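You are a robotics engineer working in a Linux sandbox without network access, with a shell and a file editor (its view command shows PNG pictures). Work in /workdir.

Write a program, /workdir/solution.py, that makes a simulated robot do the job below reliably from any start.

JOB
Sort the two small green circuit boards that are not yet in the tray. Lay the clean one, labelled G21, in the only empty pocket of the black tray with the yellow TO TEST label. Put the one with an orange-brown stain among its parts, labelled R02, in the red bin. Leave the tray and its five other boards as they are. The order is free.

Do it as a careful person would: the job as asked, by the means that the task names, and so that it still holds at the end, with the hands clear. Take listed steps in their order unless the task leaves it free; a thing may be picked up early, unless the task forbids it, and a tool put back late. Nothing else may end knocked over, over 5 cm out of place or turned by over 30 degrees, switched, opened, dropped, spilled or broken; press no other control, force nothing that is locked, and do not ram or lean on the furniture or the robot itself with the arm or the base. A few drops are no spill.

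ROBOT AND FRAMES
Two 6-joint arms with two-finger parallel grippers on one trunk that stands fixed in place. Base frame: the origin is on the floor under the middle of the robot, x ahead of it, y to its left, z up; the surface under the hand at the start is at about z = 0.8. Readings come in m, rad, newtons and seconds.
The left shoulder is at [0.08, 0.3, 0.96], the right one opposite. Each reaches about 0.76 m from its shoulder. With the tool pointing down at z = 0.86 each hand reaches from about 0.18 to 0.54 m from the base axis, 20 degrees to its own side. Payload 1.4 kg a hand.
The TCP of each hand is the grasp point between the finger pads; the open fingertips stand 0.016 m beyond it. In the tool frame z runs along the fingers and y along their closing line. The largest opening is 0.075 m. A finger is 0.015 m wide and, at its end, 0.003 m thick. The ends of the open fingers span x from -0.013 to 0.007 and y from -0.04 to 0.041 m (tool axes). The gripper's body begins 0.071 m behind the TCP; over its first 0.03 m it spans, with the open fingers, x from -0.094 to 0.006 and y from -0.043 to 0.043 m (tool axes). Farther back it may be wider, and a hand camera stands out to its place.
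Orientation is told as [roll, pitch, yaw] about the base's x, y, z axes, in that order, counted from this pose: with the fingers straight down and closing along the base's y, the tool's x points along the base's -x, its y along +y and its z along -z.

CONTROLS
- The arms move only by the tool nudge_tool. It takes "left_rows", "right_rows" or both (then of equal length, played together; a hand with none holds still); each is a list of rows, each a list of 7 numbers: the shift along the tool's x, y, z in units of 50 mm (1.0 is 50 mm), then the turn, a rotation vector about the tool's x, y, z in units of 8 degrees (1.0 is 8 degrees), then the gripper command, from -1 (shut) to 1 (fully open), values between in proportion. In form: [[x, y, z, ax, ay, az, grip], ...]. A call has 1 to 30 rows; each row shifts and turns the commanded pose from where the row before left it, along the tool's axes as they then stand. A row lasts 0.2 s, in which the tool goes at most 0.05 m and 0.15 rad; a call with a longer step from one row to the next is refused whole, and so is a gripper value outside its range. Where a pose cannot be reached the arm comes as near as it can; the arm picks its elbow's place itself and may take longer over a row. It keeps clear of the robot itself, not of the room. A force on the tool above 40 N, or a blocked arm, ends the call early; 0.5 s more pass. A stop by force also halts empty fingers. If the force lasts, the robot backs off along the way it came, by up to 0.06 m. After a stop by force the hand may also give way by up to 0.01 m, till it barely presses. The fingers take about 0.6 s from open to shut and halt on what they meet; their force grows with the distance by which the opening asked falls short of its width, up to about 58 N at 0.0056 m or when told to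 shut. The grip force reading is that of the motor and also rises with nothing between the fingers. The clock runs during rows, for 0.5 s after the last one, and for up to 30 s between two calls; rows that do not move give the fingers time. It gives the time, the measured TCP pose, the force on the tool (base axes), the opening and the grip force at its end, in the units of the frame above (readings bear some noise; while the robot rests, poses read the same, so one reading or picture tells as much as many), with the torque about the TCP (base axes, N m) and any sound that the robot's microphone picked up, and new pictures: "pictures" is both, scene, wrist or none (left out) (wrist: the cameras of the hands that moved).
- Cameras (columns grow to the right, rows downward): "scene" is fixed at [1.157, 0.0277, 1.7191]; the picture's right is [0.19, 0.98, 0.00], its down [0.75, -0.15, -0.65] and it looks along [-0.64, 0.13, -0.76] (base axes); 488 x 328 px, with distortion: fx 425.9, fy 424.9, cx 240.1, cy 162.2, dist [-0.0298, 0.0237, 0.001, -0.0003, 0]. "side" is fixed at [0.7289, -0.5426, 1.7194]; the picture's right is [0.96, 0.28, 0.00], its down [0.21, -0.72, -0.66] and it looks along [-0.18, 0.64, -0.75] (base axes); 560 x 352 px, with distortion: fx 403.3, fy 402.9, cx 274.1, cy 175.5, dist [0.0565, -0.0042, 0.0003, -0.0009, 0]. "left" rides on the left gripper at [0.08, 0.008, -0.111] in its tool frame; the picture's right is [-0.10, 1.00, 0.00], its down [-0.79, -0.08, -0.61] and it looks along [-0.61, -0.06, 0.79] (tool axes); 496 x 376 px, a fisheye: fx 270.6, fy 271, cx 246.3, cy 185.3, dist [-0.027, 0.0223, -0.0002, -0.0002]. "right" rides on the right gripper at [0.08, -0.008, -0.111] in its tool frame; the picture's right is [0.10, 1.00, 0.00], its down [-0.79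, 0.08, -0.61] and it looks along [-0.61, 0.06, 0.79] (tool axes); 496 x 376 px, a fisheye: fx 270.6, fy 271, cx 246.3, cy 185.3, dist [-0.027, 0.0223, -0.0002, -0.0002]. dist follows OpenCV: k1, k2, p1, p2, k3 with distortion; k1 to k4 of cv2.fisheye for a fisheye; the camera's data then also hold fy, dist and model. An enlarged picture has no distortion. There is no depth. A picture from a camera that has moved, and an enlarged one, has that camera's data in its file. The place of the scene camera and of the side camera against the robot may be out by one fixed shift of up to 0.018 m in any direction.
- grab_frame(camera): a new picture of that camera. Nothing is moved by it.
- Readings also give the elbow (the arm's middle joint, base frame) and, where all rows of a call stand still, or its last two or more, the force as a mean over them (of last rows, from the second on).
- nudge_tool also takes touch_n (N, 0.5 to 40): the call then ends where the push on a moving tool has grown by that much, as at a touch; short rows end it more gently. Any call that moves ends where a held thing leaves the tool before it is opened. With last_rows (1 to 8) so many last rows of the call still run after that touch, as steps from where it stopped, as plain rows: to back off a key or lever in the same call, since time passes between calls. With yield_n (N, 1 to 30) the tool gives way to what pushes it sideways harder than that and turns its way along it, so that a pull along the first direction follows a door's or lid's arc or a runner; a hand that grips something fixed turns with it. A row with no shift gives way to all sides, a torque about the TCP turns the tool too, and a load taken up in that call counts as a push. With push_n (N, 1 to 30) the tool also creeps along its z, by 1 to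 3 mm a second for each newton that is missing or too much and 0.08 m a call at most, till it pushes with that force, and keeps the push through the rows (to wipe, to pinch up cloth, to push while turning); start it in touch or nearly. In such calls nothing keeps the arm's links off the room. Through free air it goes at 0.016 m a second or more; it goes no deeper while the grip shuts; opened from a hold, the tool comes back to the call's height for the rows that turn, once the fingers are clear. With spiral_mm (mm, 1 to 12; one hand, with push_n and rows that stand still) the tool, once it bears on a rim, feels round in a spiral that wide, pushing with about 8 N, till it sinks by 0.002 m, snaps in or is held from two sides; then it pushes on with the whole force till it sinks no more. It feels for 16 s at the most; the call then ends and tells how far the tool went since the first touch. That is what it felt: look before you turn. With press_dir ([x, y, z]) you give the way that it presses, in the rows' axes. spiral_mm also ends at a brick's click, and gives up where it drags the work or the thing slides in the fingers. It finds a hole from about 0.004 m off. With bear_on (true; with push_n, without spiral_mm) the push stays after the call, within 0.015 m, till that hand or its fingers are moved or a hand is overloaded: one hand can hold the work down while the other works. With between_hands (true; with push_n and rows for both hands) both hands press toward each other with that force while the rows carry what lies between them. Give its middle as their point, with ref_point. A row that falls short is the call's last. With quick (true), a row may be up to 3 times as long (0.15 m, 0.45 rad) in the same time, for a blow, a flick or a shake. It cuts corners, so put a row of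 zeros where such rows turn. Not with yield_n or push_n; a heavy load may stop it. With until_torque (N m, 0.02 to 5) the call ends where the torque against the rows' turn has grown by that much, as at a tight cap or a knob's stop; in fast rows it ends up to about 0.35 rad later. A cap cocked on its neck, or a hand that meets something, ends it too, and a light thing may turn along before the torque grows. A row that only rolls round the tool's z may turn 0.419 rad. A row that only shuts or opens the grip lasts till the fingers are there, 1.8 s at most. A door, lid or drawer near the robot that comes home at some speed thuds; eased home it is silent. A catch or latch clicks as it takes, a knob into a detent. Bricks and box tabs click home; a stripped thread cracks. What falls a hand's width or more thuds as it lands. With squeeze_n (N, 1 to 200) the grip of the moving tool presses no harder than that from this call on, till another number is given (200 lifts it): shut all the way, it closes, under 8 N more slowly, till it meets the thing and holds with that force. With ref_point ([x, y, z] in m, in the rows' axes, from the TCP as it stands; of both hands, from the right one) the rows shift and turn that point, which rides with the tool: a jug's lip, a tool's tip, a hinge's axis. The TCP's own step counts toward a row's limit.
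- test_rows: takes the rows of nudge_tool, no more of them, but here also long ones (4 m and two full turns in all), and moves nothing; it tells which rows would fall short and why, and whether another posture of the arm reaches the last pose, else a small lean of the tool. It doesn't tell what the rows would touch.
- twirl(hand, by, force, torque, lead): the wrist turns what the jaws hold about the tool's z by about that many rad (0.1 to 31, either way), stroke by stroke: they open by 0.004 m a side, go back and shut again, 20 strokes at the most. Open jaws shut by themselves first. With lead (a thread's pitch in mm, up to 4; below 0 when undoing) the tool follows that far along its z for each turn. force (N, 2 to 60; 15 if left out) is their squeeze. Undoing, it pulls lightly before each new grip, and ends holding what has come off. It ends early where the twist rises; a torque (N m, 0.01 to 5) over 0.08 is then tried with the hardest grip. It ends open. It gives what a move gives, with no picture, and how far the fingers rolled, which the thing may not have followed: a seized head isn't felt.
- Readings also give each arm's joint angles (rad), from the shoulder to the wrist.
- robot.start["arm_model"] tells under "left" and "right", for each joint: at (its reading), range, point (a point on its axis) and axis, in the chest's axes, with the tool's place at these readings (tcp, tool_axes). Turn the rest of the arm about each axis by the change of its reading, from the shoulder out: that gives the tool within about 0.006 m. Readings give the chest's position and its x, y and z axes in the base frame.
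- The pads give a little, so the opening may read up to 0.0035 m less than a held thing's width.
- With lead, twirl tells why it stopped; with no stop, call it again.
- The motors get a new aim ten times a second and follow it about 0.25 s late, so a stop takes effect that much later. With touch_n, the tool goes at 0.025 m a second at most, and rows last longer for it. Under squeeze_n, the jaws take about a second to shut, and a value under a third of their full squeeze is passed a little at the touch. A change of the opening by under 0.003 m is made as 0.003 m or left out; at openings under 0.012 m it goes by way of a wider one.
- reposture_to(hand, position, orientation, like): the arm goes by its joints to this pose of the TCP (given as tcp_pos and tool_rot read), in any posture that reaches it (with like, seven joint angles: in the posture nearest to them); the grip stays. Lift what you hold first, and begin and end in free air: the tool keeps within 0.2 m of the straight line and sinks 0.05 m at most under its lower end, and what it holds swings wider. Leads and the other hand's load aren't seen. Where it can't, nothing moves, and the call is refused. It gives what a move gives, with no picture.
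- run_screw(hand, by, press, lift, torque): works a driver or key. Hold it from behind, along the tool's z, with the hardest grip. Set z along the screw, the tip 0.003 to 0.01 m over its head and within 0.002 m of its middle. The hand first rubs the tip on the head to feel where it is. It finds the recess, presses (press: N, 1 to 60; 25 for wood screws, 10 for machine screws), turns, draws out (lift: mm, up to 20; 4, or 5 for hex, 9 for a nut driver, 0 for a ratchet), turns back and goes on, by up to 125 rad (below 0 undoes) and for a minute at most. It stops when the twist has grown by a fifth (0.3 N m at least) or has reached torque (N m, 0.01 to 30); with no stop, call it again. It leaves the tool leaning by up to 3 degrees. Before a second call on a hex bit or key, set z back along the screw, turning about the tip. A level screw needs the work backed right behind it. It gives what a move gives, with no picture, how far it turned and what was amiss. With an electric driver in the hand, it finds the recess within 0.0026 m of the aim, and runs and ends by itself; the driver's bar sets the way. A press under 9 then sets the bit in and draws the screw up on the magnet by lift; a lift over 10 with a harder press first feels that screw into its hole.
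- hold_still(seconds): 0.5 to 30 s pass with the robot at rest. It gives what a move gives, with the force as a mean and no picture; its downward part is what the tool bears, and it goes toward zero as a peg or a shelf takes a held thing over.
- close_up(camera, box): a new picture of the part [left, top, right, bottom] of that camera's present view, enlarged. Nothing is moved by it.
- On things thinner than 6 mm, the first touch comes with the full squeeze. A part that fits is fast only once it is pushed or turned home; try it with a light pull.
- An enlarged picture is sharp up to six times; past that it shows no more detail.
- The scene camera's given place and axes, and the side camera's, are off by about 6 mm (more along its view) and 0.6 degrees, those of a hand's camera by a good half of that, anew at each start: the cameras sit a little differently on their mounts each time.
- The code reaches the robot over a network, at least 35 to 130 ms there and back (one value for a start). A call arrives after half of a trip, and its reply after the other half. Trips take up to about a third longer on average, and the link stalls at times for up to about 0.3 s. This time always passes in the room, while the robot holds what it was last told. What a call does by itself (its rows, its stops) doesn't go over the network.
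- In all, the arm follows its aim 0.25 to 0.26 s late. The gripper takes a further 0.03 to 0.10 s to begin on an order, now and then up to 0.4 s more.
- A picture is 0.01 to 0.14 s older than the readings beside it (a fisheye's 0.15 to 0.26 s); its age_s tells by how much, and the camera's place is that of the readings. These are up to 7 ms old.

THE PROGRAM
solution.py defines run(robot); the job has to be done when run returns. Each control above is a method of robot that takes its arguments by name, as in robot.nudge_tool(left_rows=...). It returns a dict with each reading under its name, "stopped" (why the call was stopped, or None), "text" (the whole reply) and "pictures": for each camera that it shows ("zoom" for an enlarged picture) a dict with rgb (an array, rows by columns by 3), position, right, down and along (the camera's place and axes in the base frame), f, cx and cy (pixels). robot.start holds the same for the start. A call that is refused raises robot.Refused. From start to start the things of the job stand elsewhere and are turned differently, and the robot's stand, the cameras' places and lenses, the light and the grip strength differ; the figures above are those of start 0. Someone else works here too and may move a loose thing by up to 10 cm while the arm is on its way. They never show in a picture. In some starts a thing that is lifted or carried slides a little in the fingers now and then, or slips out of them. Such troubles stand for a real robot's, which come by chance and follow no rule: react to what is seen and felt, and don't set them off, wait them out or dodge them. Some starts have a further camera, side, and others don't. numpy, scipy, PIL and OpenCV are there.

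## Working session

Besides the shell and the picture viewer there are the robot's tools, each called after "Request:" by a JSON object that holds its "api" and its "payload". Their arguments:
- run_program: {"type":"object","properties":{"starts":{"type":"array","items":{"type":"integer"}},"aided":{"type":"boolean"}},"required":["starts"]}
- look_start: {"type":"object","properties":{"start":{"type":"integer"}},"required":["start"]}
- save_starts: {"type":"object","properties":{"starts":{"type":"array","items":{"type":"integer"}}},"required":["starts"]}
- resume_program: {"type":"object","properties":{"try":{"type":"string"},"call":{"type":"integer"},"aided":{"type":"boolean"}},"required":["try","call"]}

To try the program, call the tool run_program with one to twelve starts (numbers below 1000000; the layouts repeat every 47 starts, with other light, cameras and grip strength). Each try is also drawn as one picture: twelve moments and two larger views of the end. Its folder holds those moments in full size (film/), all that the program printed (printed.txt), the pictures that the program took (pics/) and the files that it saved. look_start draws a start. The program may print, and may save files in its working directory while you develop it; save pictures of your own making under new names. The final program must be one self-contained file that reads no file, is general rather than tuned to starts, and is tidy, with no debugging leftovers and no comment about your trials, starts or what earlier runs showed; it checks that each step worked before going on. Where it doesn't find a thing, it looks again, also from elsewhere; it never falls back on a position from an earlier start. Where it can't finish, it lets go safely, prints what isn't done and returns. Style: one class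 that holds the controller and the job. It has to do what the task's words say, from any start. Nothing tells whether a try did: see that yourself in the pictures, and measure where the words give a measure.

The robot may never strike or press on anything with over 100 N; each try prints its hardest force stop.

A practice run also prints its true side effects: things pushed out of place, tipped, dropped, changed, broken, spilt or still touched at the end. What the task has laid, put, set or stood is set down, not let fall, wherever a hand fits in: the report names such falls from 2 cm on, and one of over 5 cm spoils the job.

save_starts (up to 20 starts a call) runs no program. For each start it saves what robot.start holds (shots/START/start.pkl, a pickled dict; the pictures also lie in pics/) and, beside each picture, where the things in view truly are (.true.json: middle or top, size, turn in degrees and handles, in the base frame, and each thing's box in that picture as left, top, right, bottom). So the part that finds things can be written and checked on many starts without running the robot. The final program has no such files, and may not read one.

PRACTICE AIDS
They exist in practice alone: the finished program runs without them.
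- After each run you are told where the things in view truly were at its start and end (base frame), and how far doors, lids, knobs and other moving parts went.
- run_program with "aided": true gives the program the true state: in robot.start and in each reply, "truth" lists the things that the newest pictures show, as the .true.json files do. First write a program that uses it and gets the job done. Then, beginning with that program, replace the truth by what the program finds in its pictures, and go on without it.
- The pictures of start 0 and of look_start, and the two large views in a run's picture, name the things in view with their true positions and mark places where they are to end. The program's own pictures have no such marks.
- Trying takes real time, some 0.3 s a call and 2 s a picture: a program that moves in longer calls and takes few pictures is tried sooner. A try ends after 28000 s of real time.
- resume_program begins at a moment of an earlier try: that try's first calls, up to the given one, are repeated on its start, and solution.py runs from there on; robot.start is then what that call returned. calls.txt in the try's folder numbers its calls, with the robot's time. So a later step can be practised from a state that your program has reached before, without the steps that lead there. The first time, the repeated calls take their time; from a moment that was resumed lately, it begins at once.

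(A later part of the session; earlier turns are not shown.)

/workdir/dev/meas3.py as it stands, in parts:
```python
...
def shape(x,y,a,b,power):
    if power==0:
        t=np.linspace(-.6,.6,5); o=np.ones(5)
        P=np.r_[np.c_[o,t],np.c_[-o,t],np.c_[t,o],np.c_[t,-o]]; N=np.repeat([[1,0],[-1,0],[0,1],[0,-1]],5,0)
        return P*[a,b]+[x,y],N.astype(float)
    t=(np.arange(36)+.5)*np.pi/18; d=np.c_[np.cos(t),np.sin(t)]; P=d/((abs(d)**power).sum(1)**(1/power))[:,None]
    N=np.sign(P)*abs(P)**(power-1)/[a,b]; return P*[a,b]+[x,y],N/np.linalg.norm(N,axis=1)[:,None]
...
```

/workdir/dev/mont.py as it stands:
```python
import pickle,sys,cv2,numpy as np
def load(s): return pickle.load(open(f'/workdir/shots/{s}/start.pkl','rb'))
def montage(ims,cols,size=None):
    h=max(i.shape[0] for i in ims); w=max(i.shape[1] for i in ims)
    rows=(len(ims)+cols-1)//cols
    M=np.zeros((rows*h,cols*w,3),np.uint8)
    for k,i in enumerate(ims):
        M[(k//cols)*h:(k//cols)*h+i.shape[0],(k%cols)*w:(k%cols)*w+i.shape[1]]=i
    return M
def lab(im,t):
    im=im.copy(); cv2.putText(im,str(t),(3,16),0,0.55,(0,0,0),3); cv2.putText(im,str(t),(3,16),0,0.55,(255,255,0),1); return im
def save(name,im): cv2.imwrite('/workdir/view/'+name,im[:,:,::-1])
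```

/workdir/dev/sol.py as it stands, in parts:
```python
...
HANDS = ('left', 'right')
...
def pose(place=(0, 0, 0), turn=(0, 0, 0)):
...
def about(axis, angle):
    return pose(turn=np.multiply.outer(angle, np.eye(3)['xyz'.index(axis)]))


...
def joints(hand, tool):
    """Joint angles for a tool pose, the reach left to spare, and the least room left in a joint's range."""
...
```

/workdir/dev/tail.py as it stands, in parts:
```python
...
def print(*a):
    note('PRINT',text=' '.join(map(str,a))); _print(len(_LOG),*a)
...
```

View /workdir/view/obs.png

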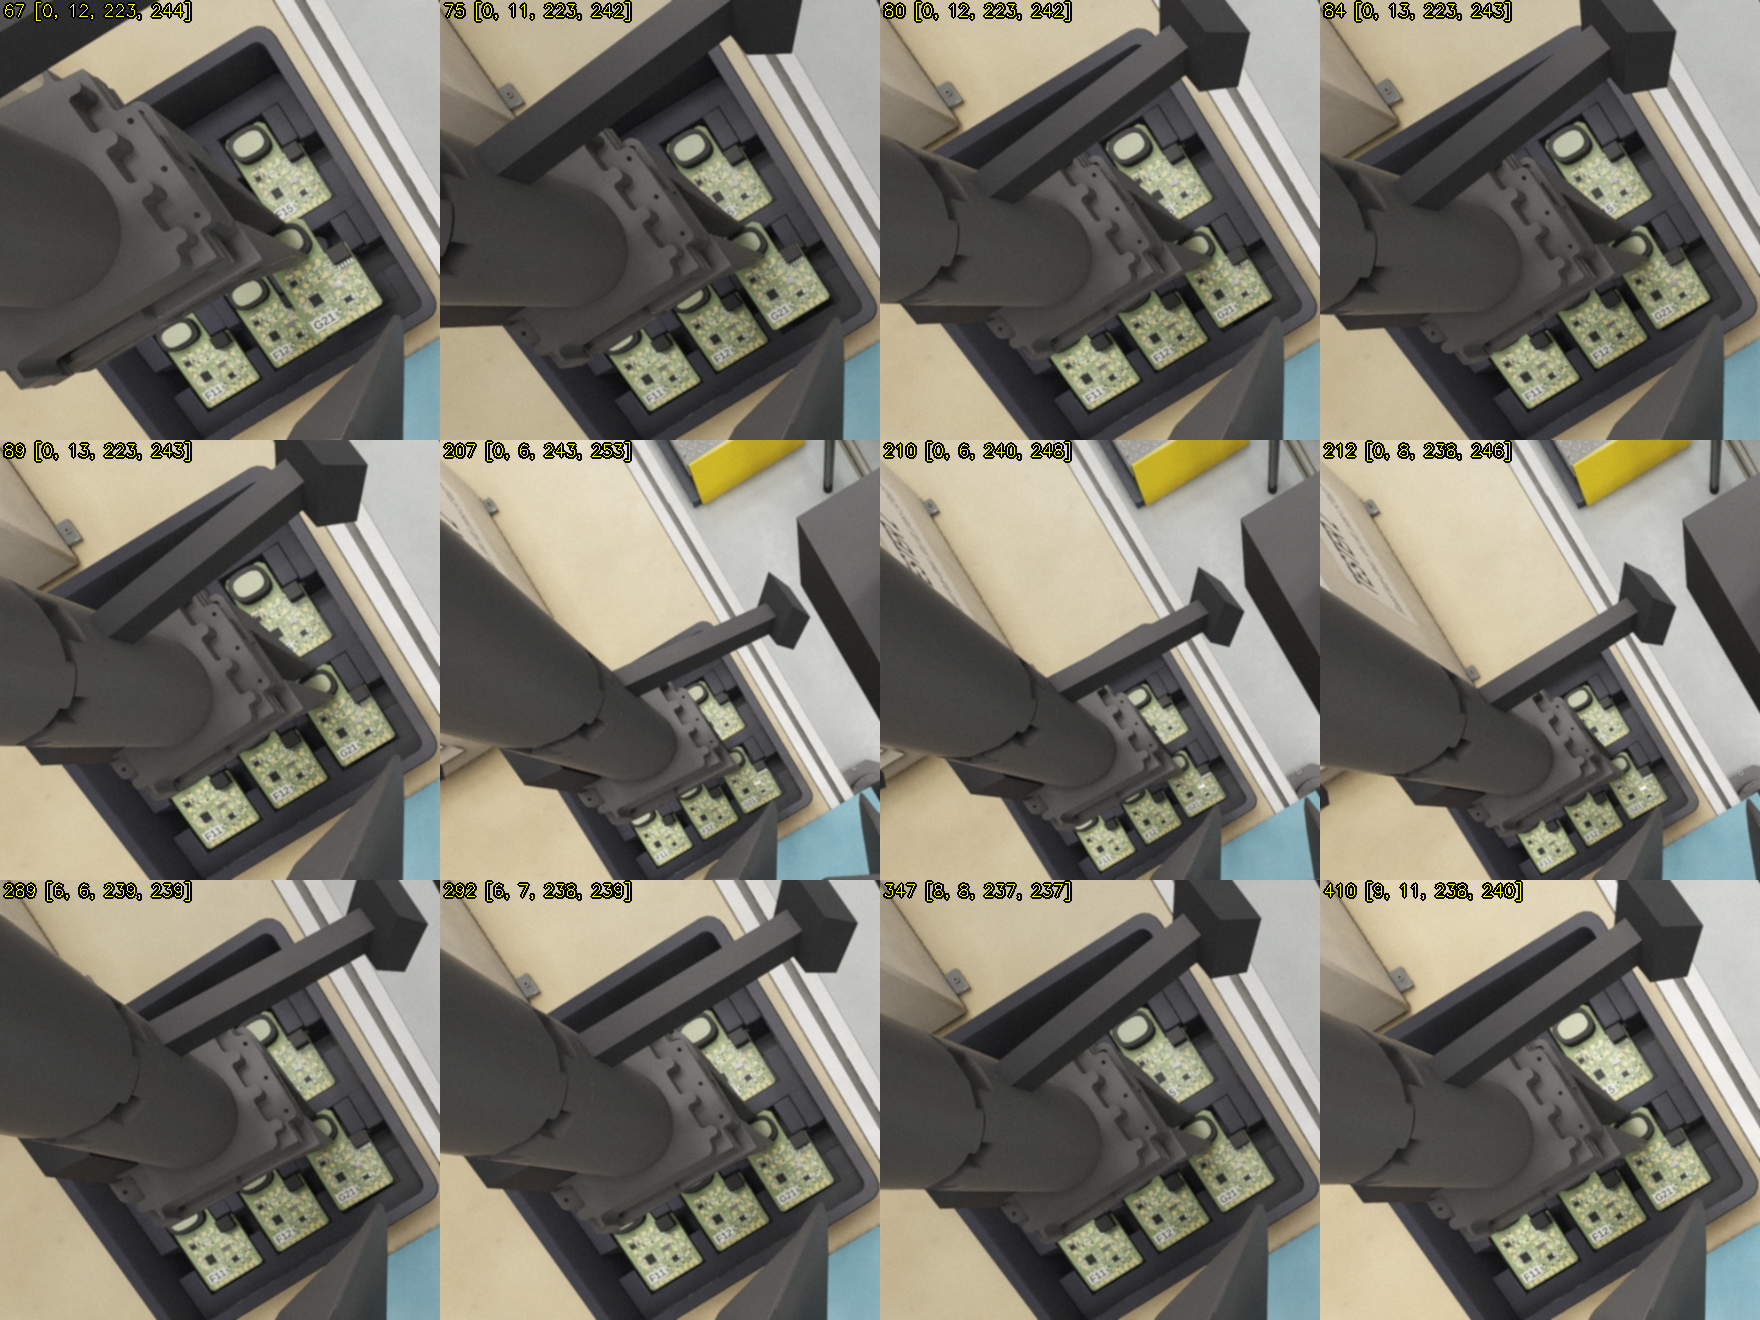

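```bash
cd /workdir/dev; cat off.py; cat > lag.py <<'E'
import sys,pickle,numpy as np
from off import *
import sol as S
from sol import *
def table(run):
    L=pickle.load(open(f'/workdir/runs/{run}/log.pkl','rb'))
    def tool(st,h): return pose(st[h+'_tcp_pos'],Rotation.from_euler('xyz',st[h+'_tool_rot']).as_rotvec())@about('y',np.pi)
    cmd={h:tool(L[0][2],h) for h in HANDS}; prev={h:None for h in HANDS}; out=[]
    for i,(n,k,o) in enumerate(L):
        if n!='nudge_tool': continue
        for h in HANDS:
            if h+'_rows' not in k: continue
            qs=[joints(h,cmd[h])[0]]
            for r in k[h+'_rows']:
                cmd[h]=cmd[h]@pose(np.array(r[:3])*.05,np.radians(8)*np.array(r[3:6])); qs.append(joints(h,cmd[h])[0])
            if o['stopped'] or 'out of reach' in o['text']: cmd[h]=tool(o,h); prev[h]=None; continue
            qr=np.delete(np.array(o[h+'_joint angles']),2); qi=joints(h,tool(o,h))[0]
            out.append((i,h,np.array(qs),qr,qi,prev[h])); prev[h]=qr
    return out
if __name__=='__main__':
    np.set_printoptions(precision=1,suppress=True,linewidth=200)
    for i,h,qs,qr,qi,p in table(sys.argv[1]):
        if p is None or not int(sys.argv[2])<=i<=int(sys.argv[3]): continue
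        print(i,h[0],'dcmd',(qs[-1]-qs[0])*1e3,'dq',(qr-p)*1e3,'lag',(qs[-1]-qr)*1e3,'ik',(qi-qr)*1e3)
E
python lag.py 008_start3 55 125
```

```text
import sys,json,time,pickle; sys.path.insert(0,'/workdir/dev')
import sol; from sol import *; from mont import load,montage,lab,save
np.set_printoptions(precision=3,suppress=True,linewidth=170)
NOTES=[]
sol.note=lambda *a,**k: NOTES.append((a,k))
def prep(raw):
    g=np.sqrt(raw['rgb'].astype(np.float32).mean(2))
    return dict(raw,pose=camera_pose(raw),grey=g,smooth=cv2.GaussianBlur(g,(0,0),.8),hidden=np.zeros(g.shape,np.uint8))
def truth(s):
    T={}
    for c in ('scene','side','left','right'):
        for t in json.load(open(f'/workdir/shots/{s}/pics/000_{c}.true.json'))['things']:
            n=t['name']; c=t.get('centre',t.get('top')); y=np.radians(t.get('yaw',0))
            if n=='circuit board':
                n='clean' if abs(c[2]-.808)<.0012 else 'stained' if c[2]<.807 else 'F%.2f%.2f'%(c[0],c[1]); T[n]=pose((c[0],c[1],c[2]-.0005),(0,0,y))
            elif n=='reject bin': T['bin']=pose((c[0],c[1],.8),(0,0,y))
            elif n=='small board tray': T['tray']=pose((c[0],c[1],SEAT),(0,0,y))
            elif 'pocket' in n: T['pocket']=pose((c[0],c[1],SEAT),(0,0,y))
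    return T
55 r dcmd [  232.1    66.5   267.9  -162.5   601.9 -1132.1] dq [  228.    73.   239.  -152.   588. -1124.] lag [  8.8   1.9  27.  -15.3  10.8  -8.2] ik [ 0.7  1.3 -0.6  1.9  0.7 -1.3]
57 r dcmd [  0.9  81.2  54.9 -59.7  15.2 -14.7] dq [  2.  79.  56. -54.  18. -20.] lag [  7.6   4.1  25.9 -21.    8.   -2.9] ik [ 0.4  0.8 -0.2 -0.1  0.2  0.4]
59 r dcmd [ -0.   22.4  24.  -46.4   0.   -0. ] dq [  0.  16.  18. -36.   0.  -1.] lag [  7.6  10.5  31.9 -31.4   8.   -1.9] ik [-0.3 -0.6 -1.4  0.   0.4  0.5]
61 r dcmd [0. 0. 0. 0. 0. 0.] dq [ 2. -4.  3. -2.  0. -2.] lag [  5.6  14.5  28.9 -29.4   8.    0.1] ik [-0.3  0.   0.9 -0.9  0.2  0.5]
62 r dcmd [ -0.  -59.4 -84.1 143.5   0.   -0. ] dq [  0. -22. -61. 113.   0.   0.] lag [  5.6 -22.9   5.8   1.1   8.    0.1] ik [-0.4 -0.3  0.8 -0.9  0.5 -0.7]
64 r dcmd [-637.8 -284.3  254.4  -47.6   -9.8  600.3] dq [-627. -309.  252.  -43.    0.  606.] lag [-5.2  1.8  8.3 -3.5 -1.8 -5.6] ik [ 0.  -0.8 -0.6  0.1 -0.5  0. ]
66 l dcmd [1455.2  733.9 -491.9  -96.8 -615.1 1938.1] dq [1445.  714. -476.  -91. -613. 1925.] lag [  2.4  14.5 -16.5   2.8 -10.1   3.9] ik [ 0.8 -1.7  1.6 -1.6 -0.5  1.6]
68 r dcmd [-7.2 19.3 20.2 -3.9 24.2 -9.5] dq [-10.  21.  13.  -2.  12.  -9.] lag [-2.4  0.1 15.5 -5.3 10.4 -6.1] ik [-0.  -1.3  2.5 -1.2 -1.1 -2. ]
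69 r dcmd [ 1.9  2.5  2.7  0.1 12.1 -0.4] dq [ 1.  0.  6. -2. 12.  0.] lag [-1.5  2.5 12.3 -3.3 10.4 -6.6] ik [-0.5 -0.1 -0.1  0.4 -0.7 -0.5]
71 r dcmd [  0.1  54.3   2.  -22.5  -3.3   0.4] dq [  0.  50.   5. -19.   0.   0.] lag [-1.4  6.8  9.3 -6.8  7.2 -6.1] ik [ 0.6  0.3  2.1 -1.2  2.  -0.6]
72 r dcmd [-1.   3.  -4.4 -1.8 -6.   0.5] dq [-1.  5.  0.  0. -2.  0.] lag [-1.4  4.8  4.8 -8.6  3.2 -5.6] ik [-0.1  0.   0.6 -0.1 -0.8 -0.4]
73 r dcmd [ 0.7 -1.7 -2.7 -3.  -1.2  0.4] dq [ 0.  2.  0. -2.  0.  0.] lag [-0.7  1.   2.1 -9.6  2.  -5.2] ik [-0.1 -0.8 -0.7  1.  -0.6 -0.4]
74 r dcmd [ 0.7 -2.9 -1.5 -2.1 -1.3  0.3] dq [  0.   0. -11.  -1.   0.   0.] lag [ -0.   -1.9  11.6 -10.7   0.6  -4.8] ik [ 0.4 -0.6  2.  -0.8  0.2  0.2]
76 r dcmd [ -6.   37.4  12.  -29.4  -8.5   4.9] dq [ -2.  28.  14. -35.  -5.   0.] lag [-4.   7.6  9.7 -5.1 -2.8  0.1] ik [-0.   0.   0.7 -0.9  0.1 -0.3]
77 r dcmd [-3.7  8.6 -0.3  5.5 -3.4  5.3] dq [-7. 14. -1.  5. -8.  5.] lag [-0.7  2.1 10.4 -4.6  1.8  0.4] ik [ 1.  -0.1 -0.7 -0.6 -0.4  0.5]
78 r dcmd [ 2.4 -5.6  2.2  0.2  5.1 -0.3] dq [ 3. -2.  1. -2.  3.  2.] lag [-1.3 -1.4 11.6 -2.4  3.9 -1.9] ik [-0.3  0.6 -0.  -0.3 -0.  -1.8]
79 r dcmd [ 0.7 -4.2  0.5  2.   1.8 -0.1] dq [0. 0. 0. 2. 0. 0.] lag [-0.5 -5.6 12.2 -2.3  5.8 -2. ] ik [ 0.2  1.  -0.6 -0.2 -0.4 -1.3]
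81 r dcmd [  2.7  35.5 -61.8  59.4  -6.   10.8] dq [  2.  30. -54.  58.   0.   7.] lag [ 0.2 -0.1  4.4 -1.  -0.2  1.8] ik [-0.8 -0.9  0.2 -1.1 -0.1  0.1]
82 r dcmd [ 1.7  7.6 -9.1  2.6 -6.4  2.4] dq [-2.  3. -5.  0. -5.  3.] lag [ 3.9  4.6  0.2  1.6 -1.6  1.2] ik [-0.3  0.3  0.3 -1.4 -0.3 -0.4]
83 r dcmd [ 3.2  3.5 -4.3  2.9 -1.2 -0.1] dq [ 2.  2. -2.  0.  0.  2.] lag [ 5.1  6.  -2.1  4.4 -2.7 -0.9] ik [ 0.9 -1.1  1.4 -1.  -0.5 -0.2]
85 r dcmd [  2.  -22.8  33.1 -30.1   0.  -14.4] dq [  2.  -3.   9. -16.  -4. -10.] lag [  5.1 -13.8  22.   -9.7   1.3  -5.3] ik [ 0.1 -1.2  0.3 -0.2 -0.5 -1.8]
86 r dcmd [  0.8 -19.7  24.8 -14.7   3.8  -2.9] dq [  0. -14.  23. -16.  -1.  -2.] lag [  5.9 -19.5  23.8  -8.3   6.1  -6.3] ik [ 0.2  0.8 -1.9  0.1  0.7  1.4]
87 r dcmd [ 0.6 -7.8  4.3  0.9  3.6 -4.2] dq [ 0. -9. 15. -5.  3. -7.] lag [  6.5 -18.2  13.1  -2.4   6.7  -3.5] ik [ 0.4  0.5 -1.1  0.6 -0.8 -0.4]
88 r dcmd [  0.4   1.6 -11.4   5.3   2.2   4.6] dq [ 0.  2. -3.  5.  0.  3.] lag [  6.9 -18.6   4.7  -2.2   8.9  -1.9] ik [ 0.3  0.6 -1.5  1.2  0.1  0.4]
90 l dcmd [-1455.2  -733.9   491.9    96.8   615.1 -1938.1] dq [-1448.  -710.   478.    92.   600. -1925.] lag [-4.8 -9.4 -2.5  7.6  5.1 -9.2] ik [-0.6 -1.6  0.2  0.1 -0.  -0.2]
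91 r dcmd [ 378.8  329.1 -596.3  189.4  -19.3 1446.6] dq [ 377.  305. -599.  196.   -9. 1435.] lag [ 8.7  5.4  7.4 -8.7 -1.5  9.7] ik [ 0.2  0.9  1.5 -0.7 -0.4  0.2]
93 r dcmd [   7.5   30.2  112.4 -142.7   -3.4    9.2] dq [   9.   32.  102. -140.   -3.   16.] lag [  7.2   3.6  17.8 -11.4  -1.9   2.9] ik [-0.   1.2 -2.5  0.7 -2.  -0. ]
94 r dcmd [-1.2 -3.9 17.6 -5.6  1.3 -6.5] dq [ 0.  5.  5.  2.  0. -4.] lag [  6.   -5.3  30.3 -19.   -0.6   0.5] ik [ 0.6 -0.4 -0.3 -1.7 -0.6 -0.4]
95 r dcmd [-1.9 -7.6 10.7 -5.2 -0.2 -2.1] dq [0. 0. 0. 0. 0. 0.] lag [  4.2 -12.8  41.  -24.2  -0.8  -1.7] ik [ 0.2  0.  -1.  -0.4 -0.6  0.2]
96 r dcmd [  0.   19.   30.3 -49.4   0.    0. ] dq [  0.   3.  29. -35.   0.   0.] lag [  4.2   3.2  42.3 -38.5  -0.8  -1.7] ik [ 0.2 -0.5  4.  -1.9 -0.6  0.2]
97 r dcmd [0. 0. 0. 0. 0. 0.] dq [  0.  -3.   9. -25.  -2.   2.] lag [  4.2   6.2  33.3 -13.5   1.2  -3.7] ik [-1.4 -0.7  0.8 -1.7 -1.5 -1.4]
98 r dcmd [  -0.   -48.  -114.6  162.6    0.    -0. ] dq [  0. -19. -92. 152.   0.  -2.] lag [  4.2 -22.8  10.7  -3.    1.2  -1.7] ik [-0.1  0.8 -1.4  2.1  0.2  0.9]
99 r dcmd [   0.    -5.1 -189.5  194.5    0.     0. ] dq [   0.    0. -205.  204.    0.   -2.] lag [  4.2 -27.8  26.3 -12.4   1.2   0.3] ik [-0.5 -1.2  2.7 -0.9  0.3  2.4]
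100 r dcmd [-1324.9  -929.6   846.2  -130.     -5.1 -1649.5] dq [-1316.  -945.   861.  -136.     4. -1642.] lag [ -4.8 -12.4  11.5  -6.4  -7.9  -7.2] ik [-0.5  0.1 -0.6 -0.9 -1.3 -0.1]
101 r dcmd [0. 0. 0. 0. 0. 0.] dq [-2.  0.  0. -1. -2.  2.] lag [ -2.8 -12.4  11.5  -5.4  -5.9  -9.2] ik [ 0.5  1.1 -0.8  1.3 -1.1 -1.1]
107 r dcmd [1178.8  531.8 -312.6 -708.1 -158.4 1877.5] dq [1168.  522. -321. -685. -164. 1860.] lag [  8.1  -2.6  19.8 -28.5  -0.3   8.3] ik [-0.1  1.7 -2.2  0.9  1.  -0.3]
111 r dcmd [0. 0. 0. 0. 0. 0.] dq [ 1.  4. -5. -8. -2.  6.] lag [  7.1  -6.6  24.8 -20.5   1.7   2.3] ik [-0.8 -0.   0.1  0.2 -1.3 -1.9]
112 r dcmd [ 132.9  441.1 -417.4  665.1  164.1 -214.7] dq [ 133.  433. -409.  651.  159. -208.] lag [ 7.   1.6 16.5 -6.4  6.8 -4.4] ik [-0.2 -1.   0.9 -0.9 -1.4 -0.1]
114 r dcmd [  2.8  57.   39.6 -21.7 -17.3  -9.3] dq [  3.  54.  32. -14.  -7. -11.] lag [  6.8   4.6  24.1 -14.1  -3.5  -2.8] ik [ 1.6  0.2 -1.3 -1.   0.4  0.9]
115 r dcmd [ -2.1  -0.4  13.2  -8.6 -11.6   0.6] dq [ 2.  5.  5.  0. -9.  0.] lag [  2.7  -0.8  32.2 -22.7  -6.1  -2.2] ik [ 0.4  0.2 -2.9  1.1 -0.3  0.9]
116 r dcmd [ -2.8  -5.7  10.1 -10.6  -1.9   0.8] dq [ -2.  -2.  22. -21.  -3.   0.] lag [  1.9  -4.5  20.3 -12.3  -5.1  -1.4] ik [ 0.3  0.7 -0.   0.4 -1.4  0.5]
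117 r dcmd [ -0.7  -4.8 -13.8  10.6   2.2   1.2] dq [  0.   0. -13.   8.  -2.   2.] lag [ 1.2 -9.4 19.5 -9.7 -0.9 -2.2] ik [ 1.1  0.8 -0.4 -0.3  0.9 -0.5]
118 r dcmd [-1.5 -4.6 -1.   3.6  1.9  0.2] dq [-1.  4. -6.  9.  0. -2.] lag [  0.7 -17.9  24.5 -15.1   0.9   0. ] ik [-0.7 -0.9 -0.6 -0.4 -0.2 -0.6]
120 r dcmd [ -0.   12.6  28.1 -40.8   0.   -0. ] dq [  0.  -4.  21. -33.   0.   0.] lag [  0.7  -1.3  31.6 -22.9   0.9   0. ] ik [-0.4  1.6 -2.   1.4  0.4  1.1]
122 r dcmd [  0.    7.7  13.4 -21.2   0.    0. ] dq [  0.   0.  16. -23.   0.   0.] lag [  0.7   6.4  29.  -21.    0.9   0. ] ik [-0.5 -0.   2.2 -0.1  0.8  1.2]
124 r dcmd [0. 0. 0. 0. 0. 0.] dq [ -2.  -5.  16. -22.  -7.  -1.] lag [ 2.7 11.4 13.   1.   7.9  1. ] ik [-0.7 -1.   1.3 -1.7 -0.3  0.1]
125 r dcmd [   0.   -37.9 -110.3  148.2    0.     0. ] dq [ -2.  -7. -84. 141.   0.   0.] lag [  4.7 -19.4 -13.3   8.2   7.9   1. ] ik [ 0.5 -0.2  0.2 -0.2 -0.2 -1.4]
```

```bash
cd /workdir/dev; ls ../runs ../runs/006_start3 ../runs/006_start3/pics; python - <<'E'
import pickle
from mont import *
L=pickle.load(open('/workdir/runs/008_start3/log.pkl','rb'))
ims=[]
for i in (44,45,46):
    n,k,o=L[i]
    for c,p in o['pictures'].items(): ims.append(lab(p['rgb'],f'{i} {c}'))
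import glob
f=sorted(glob.glob('/workdir/runs/006_start3/film/*'))
print(f)
for x in f[-2:]:
    im=cv2.imread(x)[:,:,::-1]; ims.append(cv2.resize(im,(560,int(560*im.shape[0]/im.shape[1]))))
save('a.png',montage(ims,3))
E
```

```text
../runs:
003_start0
004_start0
005_start3
006_start3
007_start2
008_start3

../runs/006_start3:
calls.txt
film
film.png
log.pkl
pics
printed.txt
solution.py

../runs/006_start3/pics:
000_left.json
000_left.png
000_right.json
000_right.png
000_scene.json
000_scene.png
000_side.json
000_side.png
002_scene.json
002_scene.png
004_zoom.json
004_zoom.png
007_zoom.json
007_zoom.png
018_zoom.json
018_zoom.png
021_zoom.json
021_zoom.png
022_left.json
022_left.png
023_zoom.json
023_zoom.png
024_zoom.json
024_zoom.png
026_zoom.json
026_zoom.png
032_zoom.json
032_zoom.png
037_zoom.json
037_zoom.png
044_zoom.json
044_zoom.png
046_zoom.json
046_zoom.png
047_left.json
047_left.png
048_zoom.json
048_zoom.png
049_zoom.json
049_zoom.png
052_zoom.json
052_zoom.png
058_zoom.json
058_zoom.png
062_zoom.json
062_zoom.png
073_zoom.json
073_zoom.png
076_zoom.json
076_zoom.png
077_left.json
077_left.png
078_zoom.json
078_zoom.png
079_zoom.json
079_zoom.png
081_zoom.json
081_zoom.png
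088_zoom.json
088_zoom.png
091_zoom.json
091_zoom.png
100_zoom.json
100_zoom.png
103_zoom.json
103_zoom.png
104_left.json
104_left.png
105_zoom.json
105_zoom.png
106_zoom.json
106_zoom.png
108_zoom.json
108_zoom.png
112_scene.json
112_scene.png
115_scene.json
115_scene.png
['/workdir/runs/006_start3/film/00_0s.png', '/workdir/runs/006_start3/film/01_8s.png', '/workdir/runs/006_start3/film/02_20s.png', '/workdir/runs/006_start3/film/03_26s.png', '/workdir/runs/006_start3/film/04_38s.png', '/workdir/runs/006_start3/film/05_52s.png', '/workdir/runs/006_start3/film/06_63s.png', '/workdir/runs/006_start3/film/07_74s.png', '/workdir/runs/006_start3/film/08_86s.png', '/workdir/runs/006_start3/film/09_93s.png', '/workdir/runs/006_start3/film/10_100s.png', '/workdir/runs/006_start3/film/11_105s.png']
```

View /workdir/view/a.png

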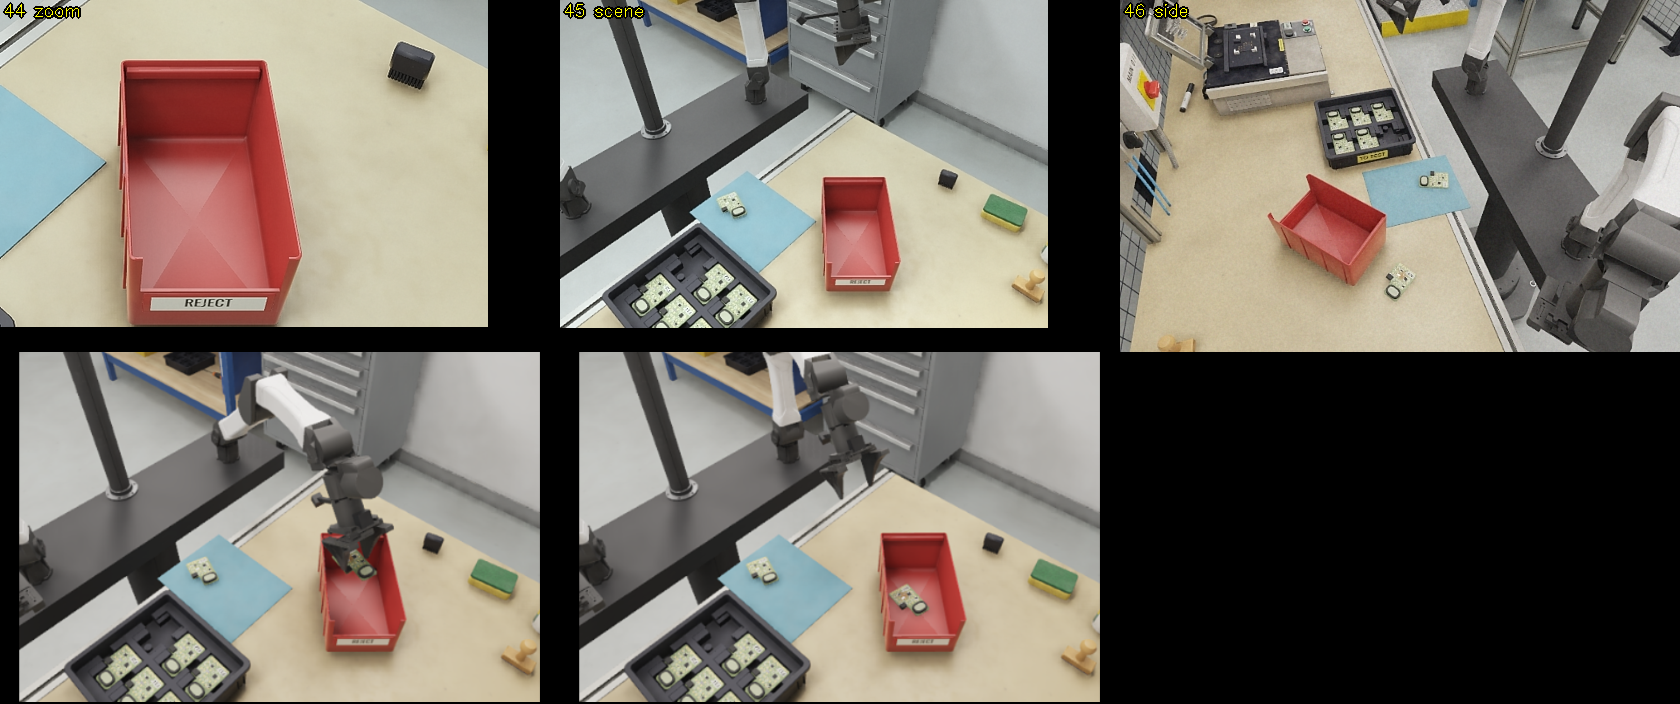

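```bash
cd /workdir/dev; python - <<'E'
import pickle
L=pickle.load(open('/workdir/runs/008_start3/log.pkl','rb'))
last=None
for i,(n,k,o) in enumerate(L[:50]):
    b=[(t.get('centre',t.get('top')),t.get('yaw')) for t in o.get('truth',[]) or [] if t['name']=='reject bin']
    if b and b!=last or i in (19,24,25,38,39,40): print(i,n,b,o.get('left_tcp_pos'),o.get('clock'))
    last=b or last
print(set(t['name'] for t in L[0][2]['truth']))
E
```

```text
0 start [([0.629, 0.154, 0.862], 43.0)] [0.3966, 0.2999, 0.8849] 0.0
19 nudge_tool [([0.629, 0.154, 0.862], 43.0)] [0.4079, 0.2878, 1.008] 26.1
24 nudge_tool [([0.629, 0.154, 0.862], 43.0)] [0.4079, 0.2874, 1.008] 28.0
25 nudge_tool [([0.629, 0.154, 0.862], 43.0)] [0.3359, 0.2526, 0.8693] 31.7
38 nudge_tool [([0.629, 0.154, 0.862], 43.0)] [0.3285, 0.2544, 0.8399] 41.8
39 close_up [([0.629, 0.154, 0.862], 43.0)] None None
40 nudge_tool [([0.61, 0.102, 0.863], 43.0)] [0.4877, 0.2187, 0.9825] 50.9
{'small board tray', 'rework mat', 'nest brush', 'near tester start button', 'reject bin', 'circuit board', 'near tester power switch', 'feed tray free pocket'}
```

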